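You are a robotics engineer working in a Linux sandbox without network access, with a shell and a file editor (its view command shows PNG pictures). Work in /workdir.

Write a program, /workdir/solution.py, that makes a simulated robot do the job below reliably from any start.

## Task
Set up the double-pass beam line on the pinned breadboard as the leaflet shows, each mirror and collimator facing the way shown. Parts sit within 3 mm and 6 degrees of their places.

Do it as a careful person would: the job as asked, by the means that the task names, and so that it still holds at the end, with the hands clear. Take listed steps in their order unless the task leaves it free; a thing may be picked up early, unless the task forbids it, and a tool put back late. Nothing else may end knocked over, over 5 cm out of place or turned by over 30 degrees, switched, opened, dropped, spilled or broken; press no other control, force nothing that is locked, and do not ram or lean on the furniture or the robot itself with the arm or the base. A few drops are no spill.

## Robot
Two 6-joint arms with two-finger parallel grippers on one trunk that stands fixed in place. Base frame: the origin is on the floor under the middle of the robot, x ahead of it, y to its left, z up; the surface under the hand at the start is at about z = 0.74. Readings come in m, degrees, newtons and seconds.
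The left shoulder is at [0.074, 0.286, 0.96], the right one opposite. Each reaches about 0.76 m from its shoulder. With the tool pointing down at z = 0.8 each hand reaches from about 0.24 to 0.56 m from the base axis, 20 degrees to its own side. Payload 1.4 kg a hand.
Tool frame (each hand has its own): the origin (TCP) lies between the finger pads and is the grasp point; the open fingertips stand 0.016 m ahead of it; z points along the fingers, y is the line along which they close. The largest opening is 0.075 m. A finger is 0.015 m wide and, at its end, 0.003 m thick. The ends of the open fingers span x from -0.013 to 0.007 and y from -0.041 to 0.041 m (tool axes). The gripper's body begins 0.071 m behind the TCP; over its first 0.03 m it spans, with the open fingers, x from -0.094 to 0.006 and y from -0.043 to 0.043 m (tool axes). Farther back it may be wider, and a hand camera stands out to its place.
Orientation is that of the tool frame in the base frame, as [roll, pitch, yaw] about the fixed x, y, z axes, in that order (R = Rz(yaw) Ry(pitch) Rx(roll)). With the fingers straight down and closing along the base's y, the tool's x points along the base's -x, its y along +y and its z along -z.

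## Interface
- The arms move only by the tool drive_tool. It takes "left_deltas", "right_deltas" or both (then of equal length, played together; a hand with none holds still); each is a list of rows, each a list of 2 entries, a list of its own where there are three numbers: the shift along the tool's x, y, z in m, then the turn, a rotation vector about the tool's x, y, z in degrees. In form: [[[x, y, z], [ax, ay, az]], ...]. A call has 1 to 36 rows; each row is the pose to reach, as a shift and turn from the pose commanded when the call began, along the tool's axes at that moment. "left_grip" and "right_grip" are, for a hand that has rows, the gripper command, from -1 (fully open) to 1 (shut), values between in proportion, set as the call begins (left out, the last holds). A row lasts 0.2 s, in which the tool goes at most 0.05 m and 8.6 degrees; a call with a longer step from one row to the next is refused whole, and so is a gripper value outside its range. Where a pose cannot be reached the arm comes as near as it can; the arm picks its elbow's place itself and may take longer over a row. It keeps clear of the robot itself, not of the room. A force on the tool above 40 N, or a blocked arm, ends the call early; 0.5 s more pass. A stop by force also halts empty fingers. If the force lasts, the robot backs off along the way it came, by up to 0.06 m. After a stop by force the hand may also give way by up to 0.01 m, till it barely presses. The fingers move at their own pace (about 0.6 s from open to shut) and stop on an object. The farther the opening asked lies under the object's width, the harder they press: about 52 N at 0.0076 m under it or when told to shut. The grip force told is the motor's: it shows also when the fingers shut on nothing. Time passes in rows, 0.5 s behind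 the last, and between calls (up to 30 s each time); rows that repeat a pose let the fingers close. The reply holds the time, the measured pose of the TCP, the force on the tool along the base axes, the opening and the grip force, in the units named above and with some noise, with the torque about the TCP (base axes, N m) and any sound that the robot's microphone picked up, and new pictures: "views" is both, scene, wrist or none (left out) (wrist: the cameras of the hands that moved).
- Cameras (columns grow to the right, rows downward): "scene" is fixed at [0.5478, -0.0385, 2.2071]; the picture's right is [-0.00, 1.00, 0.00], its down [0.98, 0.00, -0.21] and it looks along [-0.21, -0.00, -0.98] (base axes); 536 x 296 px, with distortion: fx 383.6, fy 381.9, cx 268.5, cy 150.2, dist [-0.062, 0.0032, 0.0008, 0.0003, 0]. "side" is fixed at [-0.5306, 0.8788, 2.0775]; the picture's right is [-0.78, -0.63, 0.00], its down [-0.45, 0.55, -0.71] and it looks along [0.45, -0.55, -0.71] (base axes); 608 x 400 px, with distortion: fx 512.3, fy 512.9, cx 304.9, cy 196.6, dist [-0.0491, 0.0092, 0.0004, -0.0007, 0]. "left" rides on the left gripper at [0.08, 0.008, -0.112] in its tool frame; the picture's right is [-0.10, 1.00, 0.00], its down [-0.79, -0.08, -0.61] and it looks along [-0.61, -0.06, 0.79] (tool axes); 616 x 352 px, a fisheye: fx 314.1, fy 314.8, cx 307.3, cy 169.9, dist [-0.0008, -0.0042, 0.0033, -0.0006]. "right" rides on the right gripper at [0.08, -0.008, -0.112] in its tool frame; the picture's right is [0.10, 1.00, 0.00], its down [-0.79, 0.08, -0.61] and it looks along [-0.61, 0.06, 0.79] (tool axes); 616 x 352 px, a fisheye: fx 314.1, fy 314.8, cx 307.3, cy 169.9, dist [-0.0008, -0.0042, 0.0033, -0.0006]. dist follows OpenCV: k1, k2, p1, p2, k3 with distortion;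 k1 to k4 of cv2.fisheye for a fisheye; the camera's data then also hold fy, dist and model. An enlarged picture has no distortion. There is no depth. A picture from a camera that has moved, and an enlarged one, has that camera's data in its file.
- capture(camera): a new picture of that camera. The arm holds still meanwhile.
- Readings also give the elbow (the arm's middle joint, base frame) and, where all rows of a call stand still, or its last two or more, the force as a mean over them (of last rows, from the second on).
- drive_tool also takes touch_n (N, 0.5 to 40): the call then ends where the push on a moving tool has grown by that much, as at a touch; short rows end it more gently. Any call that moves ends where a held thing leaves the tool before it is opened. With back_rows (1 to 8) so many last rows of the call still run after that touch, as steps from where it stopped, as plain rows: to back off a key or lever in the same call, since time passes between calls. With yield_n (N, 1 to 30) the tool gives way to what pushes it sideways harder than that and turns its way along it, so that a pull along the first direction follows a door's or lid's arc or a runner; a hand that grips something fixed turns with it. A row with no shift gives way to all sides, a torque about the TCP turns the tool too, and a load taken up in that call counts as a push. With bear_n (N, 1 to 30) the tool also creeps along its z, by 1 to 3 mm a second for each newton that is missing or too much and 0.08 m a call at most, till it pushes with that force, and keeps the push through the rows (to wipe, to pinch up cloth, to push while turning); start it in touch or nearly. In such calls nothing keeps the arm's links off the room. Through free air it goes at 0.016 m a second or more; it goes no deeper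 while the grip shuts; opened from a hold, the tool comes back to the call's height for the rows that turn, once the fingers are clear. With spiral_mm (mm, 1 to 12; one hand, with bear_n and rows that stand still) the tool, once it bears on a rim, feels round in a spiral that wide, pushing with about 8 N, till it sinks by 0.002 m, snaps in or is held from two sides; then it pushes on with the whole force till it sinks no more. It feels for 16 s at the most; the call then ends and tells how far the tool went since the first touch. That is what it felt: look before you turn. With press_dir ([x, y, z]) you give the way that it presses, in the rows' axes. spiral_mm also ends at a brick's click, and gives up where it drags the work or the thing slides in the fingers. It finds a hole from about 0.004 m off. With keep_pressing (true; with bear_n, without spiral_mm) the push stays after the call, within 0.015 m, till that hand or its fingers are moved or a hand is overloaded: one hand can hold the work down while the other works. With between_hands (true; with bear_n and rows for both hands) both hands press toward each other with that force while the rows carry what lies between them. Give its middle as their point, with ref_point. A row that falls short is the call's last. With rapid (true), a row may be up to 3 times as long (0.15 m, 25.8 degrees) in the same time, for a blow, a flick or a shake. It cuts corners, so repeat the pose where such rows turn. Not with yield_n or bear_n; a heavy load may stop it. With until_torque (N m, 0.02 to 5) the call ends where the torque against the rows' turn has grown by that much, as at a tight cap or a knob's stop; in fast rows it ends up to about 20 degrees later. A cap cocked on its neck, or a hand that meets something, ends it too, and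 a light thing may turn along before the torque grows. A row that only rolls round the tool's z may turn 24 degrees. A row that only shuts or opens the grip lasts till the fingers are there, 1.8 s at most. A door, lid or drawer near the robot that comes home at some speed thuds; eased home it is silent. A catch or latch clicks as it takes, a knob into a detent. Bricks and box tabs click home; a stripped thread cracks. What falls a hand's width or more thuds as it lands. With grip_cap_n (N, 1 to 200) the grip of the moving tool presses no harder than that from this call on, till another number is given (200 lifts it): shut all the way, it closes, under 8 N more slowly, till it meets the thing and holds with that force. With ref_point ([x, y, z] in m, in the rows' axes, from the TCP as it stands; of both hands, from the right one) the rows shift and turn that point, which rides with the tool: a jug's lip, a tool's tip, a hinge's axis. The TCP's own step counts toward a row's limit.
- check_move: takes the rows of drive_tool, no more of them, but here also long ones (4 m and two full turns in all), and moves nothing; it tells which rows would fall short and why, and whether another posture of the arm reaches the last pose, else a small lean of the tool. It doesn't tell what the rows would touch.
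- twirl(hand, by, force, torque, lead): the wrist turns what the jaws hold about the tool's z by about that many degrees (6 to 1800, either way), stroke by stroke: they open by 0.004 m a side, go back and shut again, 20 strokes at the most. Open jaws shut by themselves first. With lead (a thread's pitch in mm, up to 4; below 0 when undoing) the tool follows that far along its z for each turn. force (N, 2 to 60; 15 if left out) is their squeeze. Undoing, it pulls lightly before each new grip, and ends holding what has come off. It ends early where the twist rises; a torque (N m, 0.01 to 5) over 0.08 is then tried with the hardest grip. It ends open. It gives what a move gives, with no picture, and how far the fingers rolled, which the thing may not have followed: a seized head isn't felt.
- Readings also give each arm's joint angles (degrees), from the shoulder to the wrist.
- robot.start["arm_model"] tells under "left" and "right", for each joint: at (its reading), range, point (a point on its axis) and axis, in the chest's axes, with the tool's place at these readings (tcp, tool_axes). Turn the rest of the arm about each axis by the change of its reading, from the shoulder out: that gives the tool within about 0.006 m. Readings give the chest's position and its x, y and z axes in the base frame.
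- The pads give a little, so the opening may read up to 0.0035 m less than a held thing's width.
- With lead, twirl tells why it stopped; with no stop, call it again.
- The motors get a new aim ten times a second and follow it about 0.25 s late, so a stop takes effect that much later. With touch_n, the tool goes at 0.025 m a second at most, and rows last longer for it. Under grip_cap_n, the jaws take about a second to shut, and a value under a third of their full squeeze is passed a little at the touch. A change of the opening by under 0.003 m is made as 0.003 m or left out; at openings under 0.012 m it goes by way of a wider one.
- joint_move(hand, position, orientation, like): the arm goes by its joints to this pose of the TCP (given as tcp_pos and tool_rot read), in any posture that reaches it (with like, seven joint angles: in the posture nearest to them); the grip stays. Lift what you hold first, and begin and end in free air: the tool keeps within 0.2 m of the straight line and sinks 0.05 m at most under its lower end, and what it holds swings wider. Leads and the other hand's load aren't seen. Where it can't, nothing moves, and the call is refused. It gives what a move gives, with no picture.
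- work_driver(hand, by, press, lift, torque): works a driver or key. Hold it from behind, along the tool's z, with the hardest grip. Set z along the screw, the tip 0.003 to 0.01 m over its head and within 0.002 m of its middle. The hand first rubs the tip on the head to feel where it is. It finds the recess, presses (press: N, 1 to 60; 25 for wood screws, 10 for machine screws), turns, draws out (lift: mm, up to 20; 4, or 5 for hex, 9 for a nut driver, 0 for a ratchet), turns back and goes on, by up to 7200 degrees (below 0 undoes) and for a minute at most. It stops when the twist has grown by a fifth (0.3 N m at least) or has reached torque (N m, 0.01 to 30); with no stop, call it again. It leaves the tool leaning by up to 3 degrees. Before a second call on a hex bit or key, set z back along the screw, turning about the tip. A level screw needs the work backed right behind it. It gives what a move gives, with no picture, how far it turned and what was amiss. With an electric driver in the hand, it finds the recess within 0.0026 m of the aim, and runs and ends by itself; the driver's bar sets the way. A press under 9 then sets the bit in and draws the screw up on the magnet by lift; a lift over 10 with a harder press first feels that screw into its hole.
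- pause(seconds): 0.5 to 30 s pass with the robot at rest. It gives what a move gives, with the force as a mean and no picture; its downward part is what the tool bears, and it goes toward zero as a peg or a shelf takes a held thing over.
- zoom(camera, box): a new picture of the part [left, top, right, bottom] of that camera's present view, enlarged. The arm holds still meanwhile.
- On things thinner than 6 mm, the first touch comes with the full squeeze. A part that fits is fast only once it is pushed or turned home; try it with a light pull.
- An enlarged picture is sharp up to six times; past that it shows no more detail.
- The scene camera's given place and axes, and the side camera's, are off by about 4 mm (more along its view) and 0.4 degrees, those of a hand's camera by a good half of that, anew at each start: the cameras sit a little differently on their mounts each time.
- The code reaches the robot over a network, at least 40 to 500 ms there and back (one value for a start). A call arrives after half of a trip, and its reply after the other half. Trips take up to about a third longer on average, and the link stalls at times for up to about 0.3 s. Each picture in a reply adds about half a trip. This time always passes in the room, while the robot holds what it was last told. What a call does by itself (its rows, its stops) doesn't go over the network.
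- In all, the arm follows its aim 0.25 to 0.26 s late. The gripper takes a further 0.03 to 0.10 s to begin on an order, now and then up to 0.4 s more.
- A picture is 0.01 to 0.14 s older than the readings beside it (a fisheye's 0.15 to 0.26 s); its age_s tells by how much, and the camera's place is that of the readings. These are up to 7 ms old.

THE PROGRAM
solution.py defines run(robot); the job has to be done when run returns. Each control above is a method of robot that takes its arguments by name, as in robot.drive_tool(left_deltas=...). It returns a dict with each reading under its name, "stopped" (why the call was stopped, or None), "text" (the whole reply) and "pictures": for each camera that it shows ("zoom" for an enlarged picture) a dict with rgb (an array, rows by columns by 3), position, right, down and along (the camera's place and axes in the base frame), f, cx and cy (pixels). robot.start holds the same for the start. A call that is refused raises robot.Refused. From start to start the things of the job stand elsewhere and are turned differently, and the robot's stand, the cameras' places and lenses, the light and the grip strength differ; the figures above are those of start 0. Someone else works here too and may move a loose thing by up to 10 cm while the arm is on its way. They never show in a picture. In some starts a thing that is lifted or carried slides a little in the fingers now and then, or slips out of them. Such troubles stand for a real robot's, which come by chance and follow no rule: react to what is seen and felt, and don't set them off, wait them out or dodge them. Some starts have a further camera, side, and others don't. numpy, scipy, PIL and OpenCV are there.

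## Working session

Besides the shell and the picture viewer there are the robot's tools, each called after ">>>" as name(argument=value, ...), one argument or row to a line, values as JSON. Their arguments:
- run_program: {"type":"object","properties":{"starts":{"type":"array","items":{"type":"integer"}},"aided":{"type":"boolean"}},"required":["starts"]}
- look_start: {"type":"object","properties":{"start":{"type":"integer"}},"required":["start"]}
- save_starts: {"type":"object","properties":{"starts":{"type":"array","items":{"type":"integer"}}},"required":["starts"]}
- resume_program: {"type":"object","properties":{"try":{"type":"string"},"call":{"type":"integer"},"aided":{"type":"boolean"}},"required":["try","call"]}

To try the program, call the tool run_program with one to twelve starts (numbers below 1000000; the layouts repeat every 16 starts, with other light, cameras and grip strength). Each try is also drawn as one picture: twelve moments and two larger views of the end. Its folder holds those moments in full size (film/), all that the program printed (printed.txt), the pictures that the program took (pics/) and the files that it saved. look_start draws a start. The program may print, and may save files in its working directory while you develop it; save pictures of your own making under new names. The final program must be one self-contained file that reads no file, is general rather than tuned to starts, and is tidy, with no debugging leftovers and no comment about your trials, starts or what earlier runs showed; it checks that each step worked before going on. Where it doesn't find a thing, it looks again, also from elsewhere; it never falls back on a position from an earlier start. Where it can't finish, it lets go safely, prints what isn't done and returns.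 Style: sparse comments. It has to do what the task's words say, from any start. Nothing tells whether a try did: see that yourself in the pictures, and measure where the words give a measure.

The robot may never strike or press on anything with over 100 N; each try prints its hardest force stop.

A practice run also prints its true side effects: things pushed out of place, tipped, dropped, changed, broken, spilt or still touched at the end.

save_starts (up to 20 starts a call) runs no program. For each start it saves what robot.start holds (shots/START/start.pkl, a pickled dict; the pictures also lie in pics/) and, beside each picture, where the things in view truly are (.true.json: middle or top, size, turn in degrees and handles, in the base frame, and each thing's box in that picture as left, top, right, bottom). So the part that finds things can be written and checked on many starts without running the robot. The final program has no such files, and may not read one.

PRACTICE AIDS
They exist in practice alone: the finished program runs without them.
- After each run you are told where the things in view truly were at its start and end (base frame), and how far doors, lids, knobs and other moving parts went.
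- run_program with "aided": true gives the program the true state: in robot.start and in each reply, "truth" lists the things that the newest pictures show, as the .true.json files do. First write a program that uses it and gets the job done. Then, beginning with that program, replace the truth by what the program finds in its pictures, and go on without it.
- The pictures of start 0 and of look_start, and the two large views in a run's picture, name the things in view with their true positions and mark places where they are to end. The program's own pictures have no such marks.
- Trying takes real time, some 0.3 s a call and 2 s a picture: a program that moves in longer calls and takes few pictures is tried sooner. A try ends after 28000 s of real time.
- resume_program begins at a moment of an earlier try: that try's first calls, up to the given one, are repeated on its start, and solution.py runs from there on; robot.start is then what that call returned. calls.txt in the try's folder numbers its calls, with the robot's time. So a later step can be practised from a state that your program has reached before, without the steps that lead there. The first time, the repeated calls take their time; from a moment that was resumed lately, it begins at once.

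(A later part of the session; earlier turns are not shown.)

>>> run_program(
  starts=[99,101,105,106,96,108,109,110],
  aided=true,
)

```text
start 99: the program ran to its end; ended at 1927 s after 1043 calls; force stops 0; side effects: none; picture: runs/029_start99/film.png
truly, at the start (base frame, m): input collimator middle [0.578, 0.104, 0.763], turned -88.0 degrees; isolator middle [0.296, -0.358, 0.762], turned 41.0 degrees; splitter block middle [0.236, -0.145, 0.762], turned 149.0 degrees; modulator middle [0.313, -0.178, 0.766], turned 106.0 degrees; iris mount middle [0.254, 0.004, 0.767], turned 126.0 degrees; end mirror middle [0.476, 0.129, 0.763], turned 75.0 degrees; folding mirror middle [0.257, -0.427, 0.763], turned 74.0 degrees; shutter block middle [0.311, 0.173, 0.763], turned 178.0 degrees; output collimator middle [0.291, -0.275, 0.763], turned -143.0 degrees; slotted holder middle [0.559, -0.217, 0.757], turned 175.0 degrees; slotted holder middle [0.478, 0.205, 0.757], turned -112.0 degrees; slotted holder middle [0.331, 0.076, 0.757], turned -101.0 degrees; slotted holder middle [0.371, 0.168, 0.757], turned -4.0 degrees; half-wave plate middle [0.489, -0.424, 0.77], turned -90.0 degrees; framed lens middle [0.489, -0.376, 0.77], turned -90.0 degrees; quarter-wave plate middle [0.417, -0.376, 0.77], turned -90.0 degrees
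truly, at the end (base frame, m): input collimator middle [0.501, 0.062, 0.775], turned -90.0 degrees; isolator middle [0.501, 0.016, 0.774], turned 90.0 degrees; splitter block middle [0.501, -0.068, 0.774], turned 90.0 degrees; modulator middle [0.501, -0.11, 0.778], turned 90.0 degrees; iris mount middle [0.501, -0.236, 0.779], turned 90.0 degrees; end mirror middle [0.501, -0.28, 0.775], turned -90.0 degrees; folding mirror middle [0.415, -0.064, 0.775], turned -90.0 degrees; shutter block middle [0.415, -0.194, 0.775], turned 90.0 degrees; output collimator middle [0.415, -0.282, 0.775], turned 90.0 degrees; slotted holder middle [0.501, -0.152, 0.769], turned 90.0 degrees; slotted holder middle [0.415, -0.131, 0.769], turned 90.0 degrees; slotted holder middle [0.501, -0.194, 0.769], turned -90.0 degrees; slotted holder middle [0.501, -0.026, 0.769], turned -90.0 degrees; half-wave plate middle [0.501, -0.026, 0.784], turned -90.0 degrees; framed lens middle [0.501, -0.152, 0.784], turned -90.0 degrees; quarter-wave plate middle [0.502, -0.194, 0.784], turned -90.0 degrees
dropped
dropped
the output collimator is not where it was seen
the left arm was stopped: stopped in row 8 (left hand): the held thing left the tool; the commanded pose is now the measured one
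dropped
dropped
dropped
dropped

start 101: the program ran to its end; ended at 3951 s after 1931 calls; force stops 0; side effects: none; picture: runs/029_start101/film.png
truly, at the start (base frame, m): input collimator middle [0.643, 0.183, 0.763], turned 134.0 degrees; isolator middle [0.377, -0.109, 0.762], turned 100.0 degrees; splitter block middle [0.327, 0.025, 0.762], turned -112.0 degrees; modulator middle [0.327, -0.26, 0.766], turned 127.0 degrees; iris mount middle [0.585, 0.245, 0.767], turned 93.0 degrees; end mirror middle [0.471, 0.204, 0.763], turned 105.0 degrees; folding mirror middle [0.434, -0.333, 0.763], turned -36.0 degrees; shutter block middle [0.396, 0.21, 0.763], turned -27.0 degrees; output collimator middle [0.406, -0.172, 0.763], turned 120.0 degrees; slotted holder middle [0.558, 0.183, 0.757], turned 89.0 degrees; slotted holder middle [0.751, 0.181, 0.757], turned 60.0 degrees; slotted holder middle [0.39, 0.298, 0.757], turned 88.0 degrees; slotted holder middle [0.412, -0.021, 0.757], turned -137.0 degrees; half-wave plate middle [0.589, -0.374, 0.77], turned -90.0 degrees; framed lens middle [0.589, -0.326, 0.77], turned -90.0 degrees; quarter-wave plate middle [0.517, -0.326, 0.77], turned -90.0 degrees
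truly, at the end (base frame, m): input collimator middle [0.601, 0.112, 0.775], turned -90.0 degrees; isolator middle [0.601, 0.066, 0.774], turned 90.0 degrees; splitter block middle [0.601, -0.018, 0.774], turned -90.0 degrees; modulator middle [0.601, -0.06, 0.778], turned 90.0 degrees; iris mount middle [0.601, -0.186, 0.779], turned -90.0 degrees; end mirror middle [0.601, -0.23, 0.775], turned -91.0 degrees; folding mirror middle [0.515, -0.014, 0.775], turned -90.0 degrees; shutter block middle [0.515, -0.144, 0.775], turned -90.0 degrees; output collimator middle [0.515, -0.232, 0.775], turned 90.0 degrees; slotted holder middle [0.601, 0.024, 0.769], turned 90.0 degrees; slotted holder middle [0.601, -0.102, 0.769], turned 90.0 degrees; slotted holder middle [0.515, -0.081, 0.769], turned 90.0 degrees; slotted holder middle [0.652, -0.2, 0.759], turned -5.0 degrees; half-wave plate middle [0.601, 0.024, 0.784], turned -90.0 degrees; framed lens middle [0.601, -0.102, 0.784], turned -90.0 degrees; quarter-wave plate middle [0.595, -0.143, 0.776], turned -91.0 degrees
dropped
dropped
the left arm was stopped: stopped in row 14 (left hand): the held thing left the tool; the commanded pose is now the measured one
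dropped
the red frame is not where it was seen
the red frame is not where it was seen
the red frame is not where it was seen
the red frame is not where it was seen
dropped
dropped
dropped
the right arm was stopped: out of reach
the yellow frame is not where it was seen
the green frame is not where it was seen
the yellow frame is not where it was seen
not done: the holder at x 43, y -84 mm on the breadboard
not done: the yellow frame at x 43, y -84 mm on the breadboard

start 105: the program ran to its end; ended at 2991 s after 1356 calls; force stops 0; side effects: none; picture: runs/029_start105/film.png
truly, at the start (base frame, m): input collimator middle [0.765, 0.21, 0.763], turned 162.0 degrees; isolator middle [0.377, 0.077, 0.762], turned 84.0 degrees; splitter block middle [0.341, 0.196, 0.762], turned 39.0 degrees; modulator middle [0.681, -0.37, 0.766], turned 16.0 degrees; iris mount middle [0.38, -0.14, 0.767], turned -64.0 degrees; end mirror middle [0.499, 0.183, 0.763], turned 169.0 degrees; folding mirror middle [0.407, -0.373, 0.763], turned -156.0 degrees; shutter block middle [0.424, -0.08, 0.763], turned 69.0 degrees; output collimator middle [0.373, -0.296, 0.763], turned 62.0 degrees; slotted holder middle [0.456, 0.278, 0.757], turned 37.0 degrees; slotted holder middle [0.362, 0.282, 0.757], turned -123.0 degrees; slotted holder middle [0.586, 0.286, 0.757], turned -23.0 degrees; slotted holder middle [0.383, -0.225, 0.757], turned 140.0 degrees; half-wave plate middle [0.589, -0.374, 0.77], turned -90.0 degrees; framed lens middle [0.589, -0.326, 0.77], turned -90.0 degrees; quarter-wave plate middle [0.517, -0.326, 0.77], turned -90.0 degrees
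truly, at the end (base frame, m): input collimator middle [0.601, 0.112, 0.775], turned -90.0 degrees; isolator middle [0.601, 0.066, 0.774], turned 90.0 degrees; splitter block middle [0.601, -0.018, 0.774], turned 90.0 degrees; modulator middle [0.601, -0.06, 0.778], turned 90.0 degrees; iris mount middle [0.601, -0.186, 0.779], turned -90.0 degrees; end mirror middle [0.601, -0.23, 0.775], turned -89.0 degrees; folding mirror middle [0.515, -0.014, 0.775], turned -89.0 degrees; shutter block middle [0.515, -0.144, 0.775], turned 90.0 degrees; output collimator middle [0.515, -0.232, 0.775], turned 90.0 degrees; slotted holder middle [0.601, -0.144, 0.769], turned -89.0 degrees; slotted holder middle [0.515, -0.081, 0.769], turned -90.0 degrees; slotted holder middle [0.601, 0.024, 0.769], turned -90.0 degrees; slotted holder middle [0.601, -0.102, 0.769], turned 90.0 degrees; half-wave plate middle [0.601, 0.024, 0.784], turned -90.0 degrees; framed lens middle [0.601, -0.102, 0.784], turned -90.0 degrees; quarter-wave plate middle [0.601, -0.144, 0.784], turned 91.0 degrees
dropped
dropped
the holder is not where it was seen
the output collimator did not go home
dropped
the red frame did not go home
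dropped
dropped
dropped

start 106: the program ran to its end; ended at 2045 s after 1026 calls; force stops 0; side effects: none; picture: runs/029_start106/film.png
truly, at the start (base frame, m): input collimator middle [0.245, 0.052, 0.763], turned -92.0 degrees; isolator middle [0.215, -0.268, 0.762], turned 12.0 degrees; splitter block middle [0.293, 0.319, 0.762], turned 129.0 degrees; modulator middle [0.28, -0.033, 0.766], turned -164.0 degrees; iris mount middle [0.199, 0.184, 0.767], turned -101.0 degrees; end mirror middle [0.541, 0.28, 0.763], turned 121.0 degrees; folding mirror middle [0.529, -0.24, 0.763], turned 62.0 degrees; shutter block middle [0.216, 0.374, 0.763], turned 126.0 degrees; output collimator middle [0.263, -0.151, 0.763], turned -134.0 degrees; slotted holder middle [0.265, 0.248, 0.757], turned 70.0 degrees; slotted holder middle [0.376, 0.301, 0.757], turned -62.0 degrees; slotted holder middle [0.466, 0.367, 0.757], turned -134.0 degrees; slotted holder middle [0.536, -0.028, 0.757], turned -55.0 degrees; half-wave plate middle [0.439, -0.274, 0.77], turned -90.0 degrees; framed lens middle [0.439, -0.226, 0.77], turned -90.0 degrees; quarter-wave plate middle [0.367, -0.226, 0.77], turned -90.0 degrees
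truly, at the end (base frame, m): input collimator middle [0.451, 0.212, 0.775], turned -90.0 degrees; isolator middle [0.451, 0.166, 0.774], turned 90.0 degrees; splitter block middle [0.451, 0.082, 0.774], turned 90.0 degrees; modulator middle [0.451, 0.04, 0.778], turned -90.0 degrees; iris mount middle [0.451, -0.086, 0.779], turned 90.0 degrees; end mirror middle [0.451, -0.13, 0.775], turned -90.0 degrees; folding mirror middle [0.365, 0.086, 0.775], turned -90.0 degrees; shutter block middle [0.365, -0.044, 0.775], turned 89.0 degrees; output collimator middle [0.365, -0.132, 0.775], turned 90.0 degrees; slotted holder middle [0.365, 0.019, 0.769], turned 90.0 degrees; slotted holder middle [0.451, 0.124, 0.769], turned -90.0 degrees; slotted holder middle [0.451, -0.002, 0.769], turned -90.0 degrees; slotted holder middle [0.451, -0.044, 0.769], turned -90.0 degrees; half-wave plate middle [0.451, 0.124, 0.784], turned -90.0 degrees; framed lens middle [0.45, -0.002, 0.784], turned -90.0 degrees; quarter-wave plate middle [0.451, -0.044, 0.784], turned -90.0 degrees
dropped
dropped
the iris is not where it was seen
dropped
dropped
dropped
dropped

start 96: the program ran to its end; ended at 2220 s after 1007 calls; force stops 0; side effects: none; picture: runs/029_start96/film.png
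truly, at the start (base frame, m): input collimator middle [0.378, 0.308, 0.763], turned 151.0 degrees; isolator middle [0.306, 0.056, 0.762], turned -73.0 degrees; splitter block middle [0.293, 0.169, 0.762], turned 0.0 degrees; modulator middle [0.245, -0.396, 0.766], turned -67.0 degrees; iris mount middle [0.57, 0.077, 0.767], turned -5.0 degrees; end mirror middle [0.472, 0.277, 0.763], turned -162.0 degrees; folding mirror middle [0.329, -0.214, 0.763], turned 61.0 degrees; shutter block middle [0.235, -0.036, 0.763], turned -138.0 degrees; output collimator middle [0.319, -0.357, 0.763], turned 174.0 degrees; slotted holder middle [0.385, 0.176, 0.757], turned -15.0 degrees; slotted holder middle [0.467, 0.196, 0.757], turned -153.0 degrees; slotted holder middle [0.246, 0.275, 0.757], turned -73.0 degrees; slotted holder middle [0.277, -0.095, 0.757], turned 80.0 degrees; half-wave plate middle [0.489, -0.374, 0.77], turned -90.0 degrees; framed lens middle [0.489, -0.326, 0.77], turned -90.0 degrees; quarter-wave plate middle [0.417, -0.326, 0.77], turned -90.0 degrees
truly, at the end (base frame, m): input collimator middle [0.501, 0.112, 0.775], turned -90.0 degrees; isolator middle [0.501, 0.066, 0.774], turned 90.0 degrees; splitter block middle [0.501, -0.018, 0.774], turned -90.0 degrees; modulator middle [0.501, -0.06, 0.778], turned -90.0 degrees; iris mount middle [0.501, -0.186, 0.779], turned -90.0 degrees; end mirror middle [0.501, -0.23, 0.775], turned -90.0 degrees; folding mirror middle [0.415, -0.014, 0.775], turned -90.0 degrees; shutter block middle [0.415, -0.144, 0.775], turned -90.0 degrees; output collimator middle [0.415, -0.232, 0.775], turned 90.0 degrees; slotted holder middle [0.501, 0.024, 0.769], turned -90.0 degrees; slotted holder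 middle [0.415, -0.081, 0.769], turned -90.0 degrees; slotted holder middle [0.501, -0.144, 0.769], turned -90.0 degrees; slotted holder middle [0.501, -0.102, 0.769], turned 90.0 degrees; half-wave plate middle [0.501, 0.024, 0.784], turned -90.0 degrees; framed lens middle [0.5, -0.102, 0.784], turned -90.0 degrees; quarter-wave plate middle [0.501, -0.144, 0.784], turned -90.0 degrees
dropped
dropped
dropped
dropped
dropped
dropped

start 108: the program ran to its end; ended at 2727 s after 1303 calls; force stops 0; side effects: none; picture: runs/029_start108/film.png
truly, at the start (base frame, m): input collimator middle [0.598, 0.168, 0.763], turned -19.0 degrees; isolator middle [0.295, 0.003, 0.762], turned 146.0 degrees; splitter block middle [0.447, 0.282, 0.762], turned -89.0 degrees; modulator middle [0.289, -0.209, 0.766], turned 11.0 degrees; iris mount middle [0.227, 0.143, 0.767], turned 154.0 degrees; end mirror middle [0.324, 0.104, 0.763], turned -94.0 degrees; folding mirror middle [0.245, -0.282, 0.763], turned 105.0 degrees; shutter block middle [0.353, 0.325, 0.763], turned 78.0 degrees; output collimator middle [0.561, -0.315, 0.763], turned 119.0 degrees; slotted holder middle [0.388, 0.187, 0.757], turned -175.0 degrees; slotted holder middle [0.274, 0.262, 0.757], turned -55.0 degrees; slotted holder middle [0.458, 0.2, 0.757], turned -26.0 degrees; slotted holder middle [0.326, -0.297, 0.757], turned -11.0 degrees; half-wave plate middle [0.489, -0.374, 0.77], turned -90.0 degrees; framed lens middle [0.489, -0.326, 0.77], turned -90.0 degrees; quarter-wave plate middle [0.417, -0.326, 0.77], turned -90.0 degrees
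truly, at the end (base frame, m): input collimator middle [0.501, 0.112, 0.775], turned -90.0 degrees; isolator middle [0.501, 0.066, 0.774], turned -90.0 degrees; splitter block middle [0.501, -0.018, 0.774], turned -90.0 degrees; modulator middle [0.501, -0.06, 0.778], turned -90.0 degrees; iris mount middle [0.501, -0.186, 0.779], turned -90.0 degrees; end mirror middle [0.501, -0.23, 0.775], turned -90.0 degrees; folding mirror middle [0.415, -0.014, 0.775], turned -90.0 degrees; shutter block middle [0.415, -0.144, 0.775], turned -90.0 degrees; output collimator middle [0.415, -0.232, 0.775], turned 91.0 degrees; slotted holder middle [0.501, 0.024, 0.769], turned -90.0 degrees; slotted holder middle [0.415, -0.081, 0.769], turned -90.0 degrees; slotted holder middle [0.501, -0.144, 0.769], turned -90.0 degrees; slotted holder middle [0.501, -0.102, 0.769], turned -90.0 degrees; half-wave plate middle [0.501, 0.024, 0.784], turned 90.0 degrees; framed lens middle [0.501, -0.102, 0.784], turned -90.0 degrees; quarter-wave plate middle [0.501, -0.144, 0.784], turned -90.0 degrees
dropped
dropped
the holder is not where it was seen
dropped
the red frame is not where it was seen
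the red frame is not where it was seen
dropped
dropped
dropped
the green frame did not go home

start 109: the program ran to its end; ended at 2868 s after 1307 calls; force stops 0; side effects: none; picture: runs/029_start109/film.png
truly, at the start (base frame, m): input collimator middle [0.613, 0.007, 0.763], turned -38.0 degrees; isolator middle [0.641, -0.249, 0.762], turned 158.0 degrees; splitter block middle [0.297, 0.023, 0.762], turned 169.0 degrees; modulator middle [0.34, -0.125, 0.766], turned 64.0 degrees; iris mount middle [0.633, -0.105, 0.767], turned 50.0 degrees; end mirror middle [0.457, 0.188, 0.763], turned -69.0 degrees; folding mirror middle [0.336, -0.423, 0.763], turned 92.0 degrees; shutter block middle [0.349, -0.19, 0.763], turned -131.0 degrees; output collimator middle [0.332, -0.267, 0.763], turned 60.0 degrees; slotted holder middle [0.302, 0.133, 0.757], turned 6.0 degrees; slotted holder middle [0.364, 0.235, 0.757], turned 42.0 degrees; slotted holder middle [0.617, 0.129, 0.757], turned -141.0 degrees; slotted holder middle [0.373, -0.021, 0.757], turned -78.0 degrees; half-wave plate middle [0.539, -0.424, 0.77], turned -90.0 degrees; framed lens middle [0.539, -0.376, 0.77], turned -90.0 degrees; quarter-wave plate middle [0.467, -0.376, 0.77], turned -90.0 degrees
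truly, at the end (base frame, m): input collimator middle [0.551, 0.062, 0.775], turned -90.0 degrees; isolator middle [0.551, 0.016, 0.774], turned 91.0 degrees; splitter block middle [0.551, -0.068, 0.774], turned 90.0 degrees; modulator middle [0.551, -0.11, 0.778], turned 91.0 degrees; iris mount middle [0.551, -0.236, 0.779], turned 90.0 degrees; end mirror middle [0.551, -0.28, 0.775], turned -90.0 degrees; folding mirror middle [0.465, -0.064, 0.775], turned -90.0 degrees; shutter block middle [0.465, -0.194, 0.775], turned -90.0 degrees; output collimator middle [0.465, -0.282, 0.775], turned 91.0 degrees; slotted holder middle [0.551, -0.152, 0.769], turned -90.0 degrees; slotted holder middle [0.551, -0.026, 0.769], turned 89.0 degrees; slotted holder middle [0.465, -0.131, 0.769], turned -90.0 degrees; slotted holder middle [0.551, -0.194, 0.769], turned -90.0 degrees; half-wave plate middle [0.487, -0.472, 0.745], turned 90.0 degrees; framed lens middle [0.325, -0.316, 0.743], turned 171.0 degrees; quarter-wave plate middle [0.551, -0.194, 0.784], turned -90.0 degrees
dropped
dropped
the modulator is not where it was seen
the isolator is not where it was seen
dropped
dropped
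dropped
dropped
the right arm was stopped: stopped in row 9 (right hand): the arm was blocked (forearm on something outside); the commanded pose is now the measured one
the right arm was stopped: stopped in row 10 (right hand): the arm was blocked; the commanded pose is now the measured one
the right arm was stopped: stopped in row 8 (right hand): the arm was blocked; the commanded pose is now the measured one
the right arm was stopped: stopped in row 8 (right hand): the arm was blocked (forearm on something outside); the commanded pose is now the measured one
the fingers did not get round the blue frame
the right arm was stopped: stopped in row 10 (right hand): the arm was blocked (forearm on something outside); the commanded pose is now the measured one
the fingers did not get round the blue frame
the right arm was stopped: stopped in row 8 (right hand): the arm was blocked; the commanded pose is now the measured one
the fingers did not get round the blue frame
not done: the red frame at x 43, y 84 mm on the breadboard
not done: the blue frame at x 43, y -42 mm on the breadboard

start 110: the program ran to its end; ended at 2641 s after 1230 calls; force stops 0; side effects: none; picture: runs/029_start110/film.png
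truly, at the start (base frame, m): input collimator middle [0.248, 0.106, 0.763], turned 36.0 degrees; isolator middle [0.31, -0.316, 0.762], turned 35.0 degrees; splitter block middle [0.309, 0.021, 0.762], turned -132.0 degrees; modulator middle [0.587, -0.208, 0.766], turned -167.0 degrees; iris mount middle [0.576, -0.027, 0.767], turned 123.0 degrees; end mirror middle [0.405, 0.157, 0.763], turned 140.0 degrees; folding mirror middle [0.244, -0.229, 0.763], turned 157.0 degrees; shutter block middle [0.318, -0.146, 0.763], turned -57.0 degrees; output collimator middle [0.623, -0.351, 0.763], turned 2.0 degrees; slotted holder middle [0.222, -0.021, 0.757], turned 171.0 degrees; slotted holder middle [0.325, 0.21, 0.757], turned -97.0 degrees; slotted holder middle [0.54, 0.214, 0.757], turned -77.0 degrees; slotted holder middle [0.246, -0.102, 0.757], turned -13.0 degrees; half-wave plate middle [0.489, -0.424, 0.77], turned -90.0 degrees; framed lens middle [0.489, -0.376, 0.77], turned -90.0 degrees; quarter-wave plate middle [0.417, -0.376, 0.77], turned -90.0 degrees
truly, at the end (base frame, m): input collimator middle [0.501, 0.062, 0.775], turned -90.0 degrees; isolator middle [0.501, 0.016, 0.774], turned 90.0 degrees; splitter block middle [0.501, -0.068, 0.774], turned 90.0 degrees; modulator middle [0.501, -0.11, 0.778], turned -90.0 degrees; iris mount middle [0.501, -0.236, 0.779], turned 91.0 degrees; end mirror middle [0.501, -0.28, 0.775], turned -90.0 degrees; folding mirror middle [0.415, -0.064, 0.775], turned -90.0 degrees; shutter block middle [0.415, -0.194, 0.775], turned -90.0 degrees; output collimator middle [0.415, -0.282, 0.775], turned 90.0 degrees; slotted holder middle [0.501, -0.152, 0.769], turned 90.0 degrees; slotted holder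 middle [0.501, -0.194, 0.769], turned -90.0 degrees; slotted holder middle [0.415, -0.131, 0.769], turned -90.0 degrees; slotted holder middle [0.501, -0.026, 0.769], turned 90.0 degrees; half-wave plate middle [0.501, -0.026, 0.784], turned 90.0 degrees; framed lens middle [0.501, -0.152, 0.784], turned 90.0 degrees; quarter-wave plate middle [0.5, -0.194, 0.784], turned -90.0 degrees
the shutter is not where it was seen
the shutter is not where it was seen
the holder is not where it was seen
dropped
the isolator is not where it was seen
dropped
dropped
the red frame is not where it was seen
dropped
dropped
dropped
```

```bash
cd /workdir/dev; grep -n "CARRY\|DROPPED\|!!\|PRESS\|JUDGE.*None\|VERIFY\|INSPECTED" ../runs/029_start101/log.txt | sed -n '/DROPPED yellow/,$p' | cut -d: -f2- | cut -c1-170 | head -48; echo; grep "CARRY\|DROPPED\|!!\|PRESS\|JUDGE.*None\|VERIFY\|INSPECTED\|reach" ../runs/029_start109/log.txt | sed -n '/DROPPED green/,$p' | cut -c1-170 | grep -v "reach mm" | head -40
```

```text
[1138 1991s]  DROPPED yellow frame from 31 at [ -42. -267.]
[1138 1991s] !! perform: dropped
[1195 2041s]  VERIFY yellow frame True
== CARRY ('blue fra>14 r c0.5 tilt25/25 w6 room85/31', 'rest', 0, 0, [31.0, -265.0])
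[1206 2057s]  DROPPED blue frame from 50 at [  30. -266.]
[1206 2057s] !! perform: dropped
[1262 2105s]  VERIFY blue frame True
== CARRY ('blue fra>14 r c0.5 tilt25/25 w6 room88/31', 'rest', 0, 0, [29.0, -266.0])
[1284 2157s]  PRESS True
== CARRY ('yellow f>None r c8.9 tilt5/5 w26 room88/58', 'rest', 1, 1, [-144.0, -258.0])
== CARRY ('yellow f>None r c3.8 tilt35/55 w26 room59/11', 'rest', 1, 0, [-185.0, -205.0])
[1336 2282s]  PRESS False
[1356 2336s]  PRESS False
[1367 2366s]  PRESS True
[1368 2367s] !! grip: the right arm was stopped: out of reach
[1368 2367s] !! perform: the right arm was stopped: out of reach
[1474 2590s] !! verify: the yellow frame is not where it was seen
== CARRY ('green fr>None r c6.8 tilt27/30 w6 room91/61', 'rest', 2, 0, [-49.0, -314.0])
== CARRY ('green fr>16 r c0.4 tilt10/10 w6 room53/38', 'rest', 0, 0, [-185.0, -145.0])
[1532 2767s] !! perform: the green frame is not where it was seen
[1587 2814s]  VERIFY green frame True
[1653 3030s] !! verify: the yellow frame is not where it was seen
== CARRY ('green fr>16 r c0.5 tilt25/25 w6 room40/85', 'rest', 0, 0, [-191.0, -147.0])
[1714 3207s]  PRESS True
== CARRY None
[1742 3270s] INSPECTED undone ['holder', 'red frame', 'yellow frame']
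[1744 3273s]  VERIFY red frame True
[1796 3328s]  VERIFY holder True
[1806 3354s]  VERIFY yellow frame True
== CARRY None
[1823 3410s] INSPECTED undone ['holder', 'red frame', 'yellow frame']
[1825 3413s]  VERIFY red frame True
[1827 3416s]  VERIFY holder True
[1829 3419s]  VERIFY yellow frame True
== CARRY ('red fram>None r c16.7 tilt55/35 w26 room36/61 skew30', 'rest', 1, 1, [-10.0, -315.0])
== CARRY None
[1860 3503s] INSPECTED undone ['holder', 'red frame', 'yellow frame']
[1864 3510s]  VERIFY red frame True
[1866 3513s]  VERIFY holder True
[1872 3521s]  VERIFY yellow frame True
== CARRY ('red fram>13 r c4.9 tilt55/55 w6 room62/56', 'rest', 0, 0, [-7.0, -314.0])
[1904 3593s]  PRESS True
== CARRY None
[1926 3650s] INSPECTED undone ['holder', 'yellow frame']
[1928 3654s]  VERIFY holder True
[1930 3657s]  VERIFY yellow frame True

[908 1819s]  DROPPED green frame from 51 at [ -42. -314.]
[908 1819s] !! perform: dropped
[952 1868s]  VERIFY green frame True
== CARRY ('blue fra>14 r c0.4 tilt15/15 w6 room72/41', 'rest', 0, 0, [31.0, -265.0])
[964 1889s]  DROPPED blue frame from 60 at [  31. -266.]
[964 1889s] !! perform: dropped
[1003 1939s]  VERIFY blue frame True
== CARRY ('green fr>16 r c0.5 tilt14/25 w6 room77/92', 'rest', 0, 0, [-38.0, -315.0])
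[1028 1995s]  PRESS False
[1043 2034s]  PRESS False
[1053 2060s]  PRESS False
[1062 2083s]  PRESS False
[1076 2126s]  PRESS False
[1090 2159s]  PRESS True
== CARRY ('blue fra>None r c9.7 tilt30/10 w48 room52/72', 'rest', 1, 1, [28.0, -295.0])
== CARRY ('blue fra>None r c3.2 tilt35/55 w26 room51/21', 'rest', 1, 0, [-185.0, -205.0])
[1119 2231s] !! reach: the right arm was stopped: stopped in row 9 (right hand): the arm was blocked (forearm on something outside); the commanded pose is now the measure
[1119 2231s] !! perform: the right arm was stopped: stopped in row 9 (right hand): the arm was blocked (forearm on something outside); the commanded pose is now the measu
== CARRY ('blue fra>None r c4.4 tilt35/55 w26 room52/21', 'rest', 1, 0, [-183.0, -206.0])
[1128 2254s] !! reach: the right arm was stopped: stopped in row 10 (right hand): the arm was blocked; the commanded pose is now the measured one
[1128 2254s] !! perform: the right arm was stopped: stopped in row 10 (right hand): the arm was blocked; the commanded pose is now the measured one
== CARRY ('blue fra>None r c5.7 tilt35/55 w26 room52/21', 'rest', 1, 0, [-182.0, -207.0])
[1138 2278s] !! reach: the right arm was stopped: stopped in row 8 (right hand): the arm was blocked; the commanded pose is now the measured one
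[1138 2278s] !! perform: the right arm was stopped: stopped in row 8 (right hand): the arm was blocked; the commanded pose is now the measured one
== CARRY ('blue fra>None r c6.9 tilt35/55 w26 room52/21', 'rest', 1, 0, [-183.0, -206.0])
[1147 2301s] !! reach: the right arm was stopped: stopped in row 8 (right hand): the arm was blocked (forearm on something outside); the commanded pose is now the measure
[1147 2301s] !! perform: the right arm was stopped: stopped in row 8 (right hand): the arm was blocked (forearm on something outside); the commanded pose is now the measu
== CARRY ('blue fra>None r c8.2 tilt35/55 w26 room52/21', 'rest', 1, 0, [-183.0, -206.0])
[1157 2325s] !! perform: the fingers did not get round the blue frame
== CARRY ('blue fra>None r c9.4 tilt35/55 w26 room52/21', 'rest', 1, 0, [-182.0, -206.0])
[1166 2349s] !! reach: the right arm was stopped: stopped in row 10 (right hand): the arm was blocked (forearm on something outside); the commanded pose is now the measur
[1166 2349s] !! perform: the right arm was stopped: stopped in row 10 (right hand): the arm was blocked (forearm on something outside); the commanded pose is now the meas
== CARRY ('blue fra>None r c10.7 tilt35/55 w26 room52/21', 'rest', 1, 0, [-182.0, -206.0])
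[1176 2373s] !! perform: the fingers did not get round the blue frame
== CARRY ('blue fra>None r c11.9 tilt35/55 w26 room52/21', 'rest', 1, 0, [-182.0, -206.0])
[1185 2397s] !! reach: the right arm was stopped: stopped in row 8 (right hand): the arm was blocked; the commanded pose is now the measured one
[1185 2397s] !! perform: the right arm was stopped: stopped in row 8 (right hand): the arm was blocked; the commanded pose is now the measured one
== CARRY ('blue fra>None r c13.2 tilt35/55 w26 room52/21', 'rest', 1, 0, [-182.0, -206.0])
[1195 2423s] !! perform: the fingers did not get round the blue frame
== CARRY None
```

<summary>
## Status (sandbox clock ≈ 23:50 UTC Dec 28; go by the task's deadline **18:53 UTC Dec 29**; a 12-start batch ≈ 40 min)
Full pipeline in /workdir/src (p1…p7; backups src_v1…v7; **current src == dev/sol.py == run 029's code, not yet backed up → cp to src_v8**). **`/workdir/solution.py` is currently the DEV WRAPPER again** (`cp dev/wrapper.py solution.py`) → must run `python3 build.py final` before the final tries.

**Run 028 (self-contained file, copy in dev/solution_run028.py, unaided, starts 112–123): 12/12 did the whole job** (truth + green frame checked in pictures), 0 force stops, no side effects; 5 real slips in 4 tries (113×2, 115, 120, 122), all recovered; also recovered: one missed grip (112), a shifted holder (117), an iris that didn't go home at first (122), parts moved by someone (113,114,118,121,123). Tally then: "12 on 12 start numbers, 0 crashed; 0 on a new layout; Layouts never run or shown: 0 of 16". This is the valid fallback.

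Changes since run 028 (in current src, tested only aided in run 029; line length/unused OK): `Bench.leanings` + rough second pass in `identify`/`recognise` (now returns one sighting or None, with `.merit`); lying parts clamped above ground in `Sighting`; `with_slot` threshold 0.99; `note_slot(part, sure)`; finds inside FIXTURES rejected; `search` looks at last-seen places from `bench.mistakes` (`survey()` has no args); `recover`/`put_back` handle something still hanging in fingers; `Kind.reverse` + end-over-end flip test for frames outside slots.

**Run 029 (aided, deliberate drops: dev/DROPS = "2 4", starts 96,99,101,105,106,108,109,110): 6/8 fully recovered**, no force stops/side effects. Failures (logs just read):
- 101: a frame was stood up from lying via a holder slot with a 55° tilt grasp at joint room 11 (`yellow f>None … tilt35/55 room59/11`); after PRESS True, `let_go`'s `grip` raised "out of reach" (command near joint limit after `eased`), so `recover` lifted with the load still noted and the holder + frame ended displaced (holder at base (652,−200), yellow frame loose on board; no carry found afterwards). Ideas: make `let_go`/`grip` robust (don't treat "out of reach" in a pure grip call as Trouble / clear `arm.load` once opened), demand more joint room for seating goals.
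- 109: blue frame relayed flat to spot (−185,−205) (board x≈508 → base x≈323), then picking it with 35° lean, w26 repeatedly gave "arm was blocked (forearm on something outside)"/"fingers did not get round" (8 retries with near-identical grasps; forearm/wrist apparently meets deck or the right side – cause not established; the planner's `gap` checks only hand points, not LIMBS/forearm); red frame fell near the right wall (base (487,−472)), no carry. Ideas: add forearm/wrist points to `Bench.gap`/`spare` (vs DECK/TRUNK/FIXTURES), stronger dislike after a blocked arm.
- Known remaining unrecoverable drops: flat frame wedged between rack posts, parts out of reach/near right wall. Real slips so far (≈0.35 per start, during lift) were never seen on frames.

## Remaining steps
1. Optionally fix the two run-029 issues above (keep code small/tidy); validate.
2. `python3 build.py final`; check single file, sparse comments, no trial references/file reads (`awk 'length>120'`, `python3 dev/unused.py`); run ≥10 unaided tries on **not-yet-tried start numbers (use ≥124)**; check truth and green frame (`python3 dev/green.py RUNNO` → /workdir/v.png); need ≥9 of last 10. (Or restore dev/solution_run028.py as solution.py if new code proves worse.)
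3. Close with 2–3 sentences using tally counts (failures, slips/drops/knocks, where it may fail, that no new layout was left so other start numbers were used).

```bash
cd /workdir && cp -r src src_v8 && ls && ls src && wc -l src/* && cat dev/DROPS; cat dev/wrapper.py
```

```text
build.py
dev
lay.py
m_left.png
m_right.png
m_scene.png
m_side.png
pics
runs
shots
solution.py
src
src_v1
src_v2
src_v3
src_v4
src_v5
src_v6
src_v7
src_v8
start0
v.png
v2.png
v3.png
p1_geom.py
p2_models.py
p3_arm.py
p4a_vision.py
p4b_find.py
p5_plan.py
p6_job.py
p7_work.py
   207 src/p1_geom.py
   324 src/p2_models.py
   314 src/p3_arm.py
   187 src/p4a_vision.py
   168 src/p4b_find.py
   280 src/p5_plan.py
   177 src/p6_job.py
   350 src/p7_work.py
  2007 total
2 4
import sys; sys.path.insert(0,'/workdir/dev')
from drive import run
```

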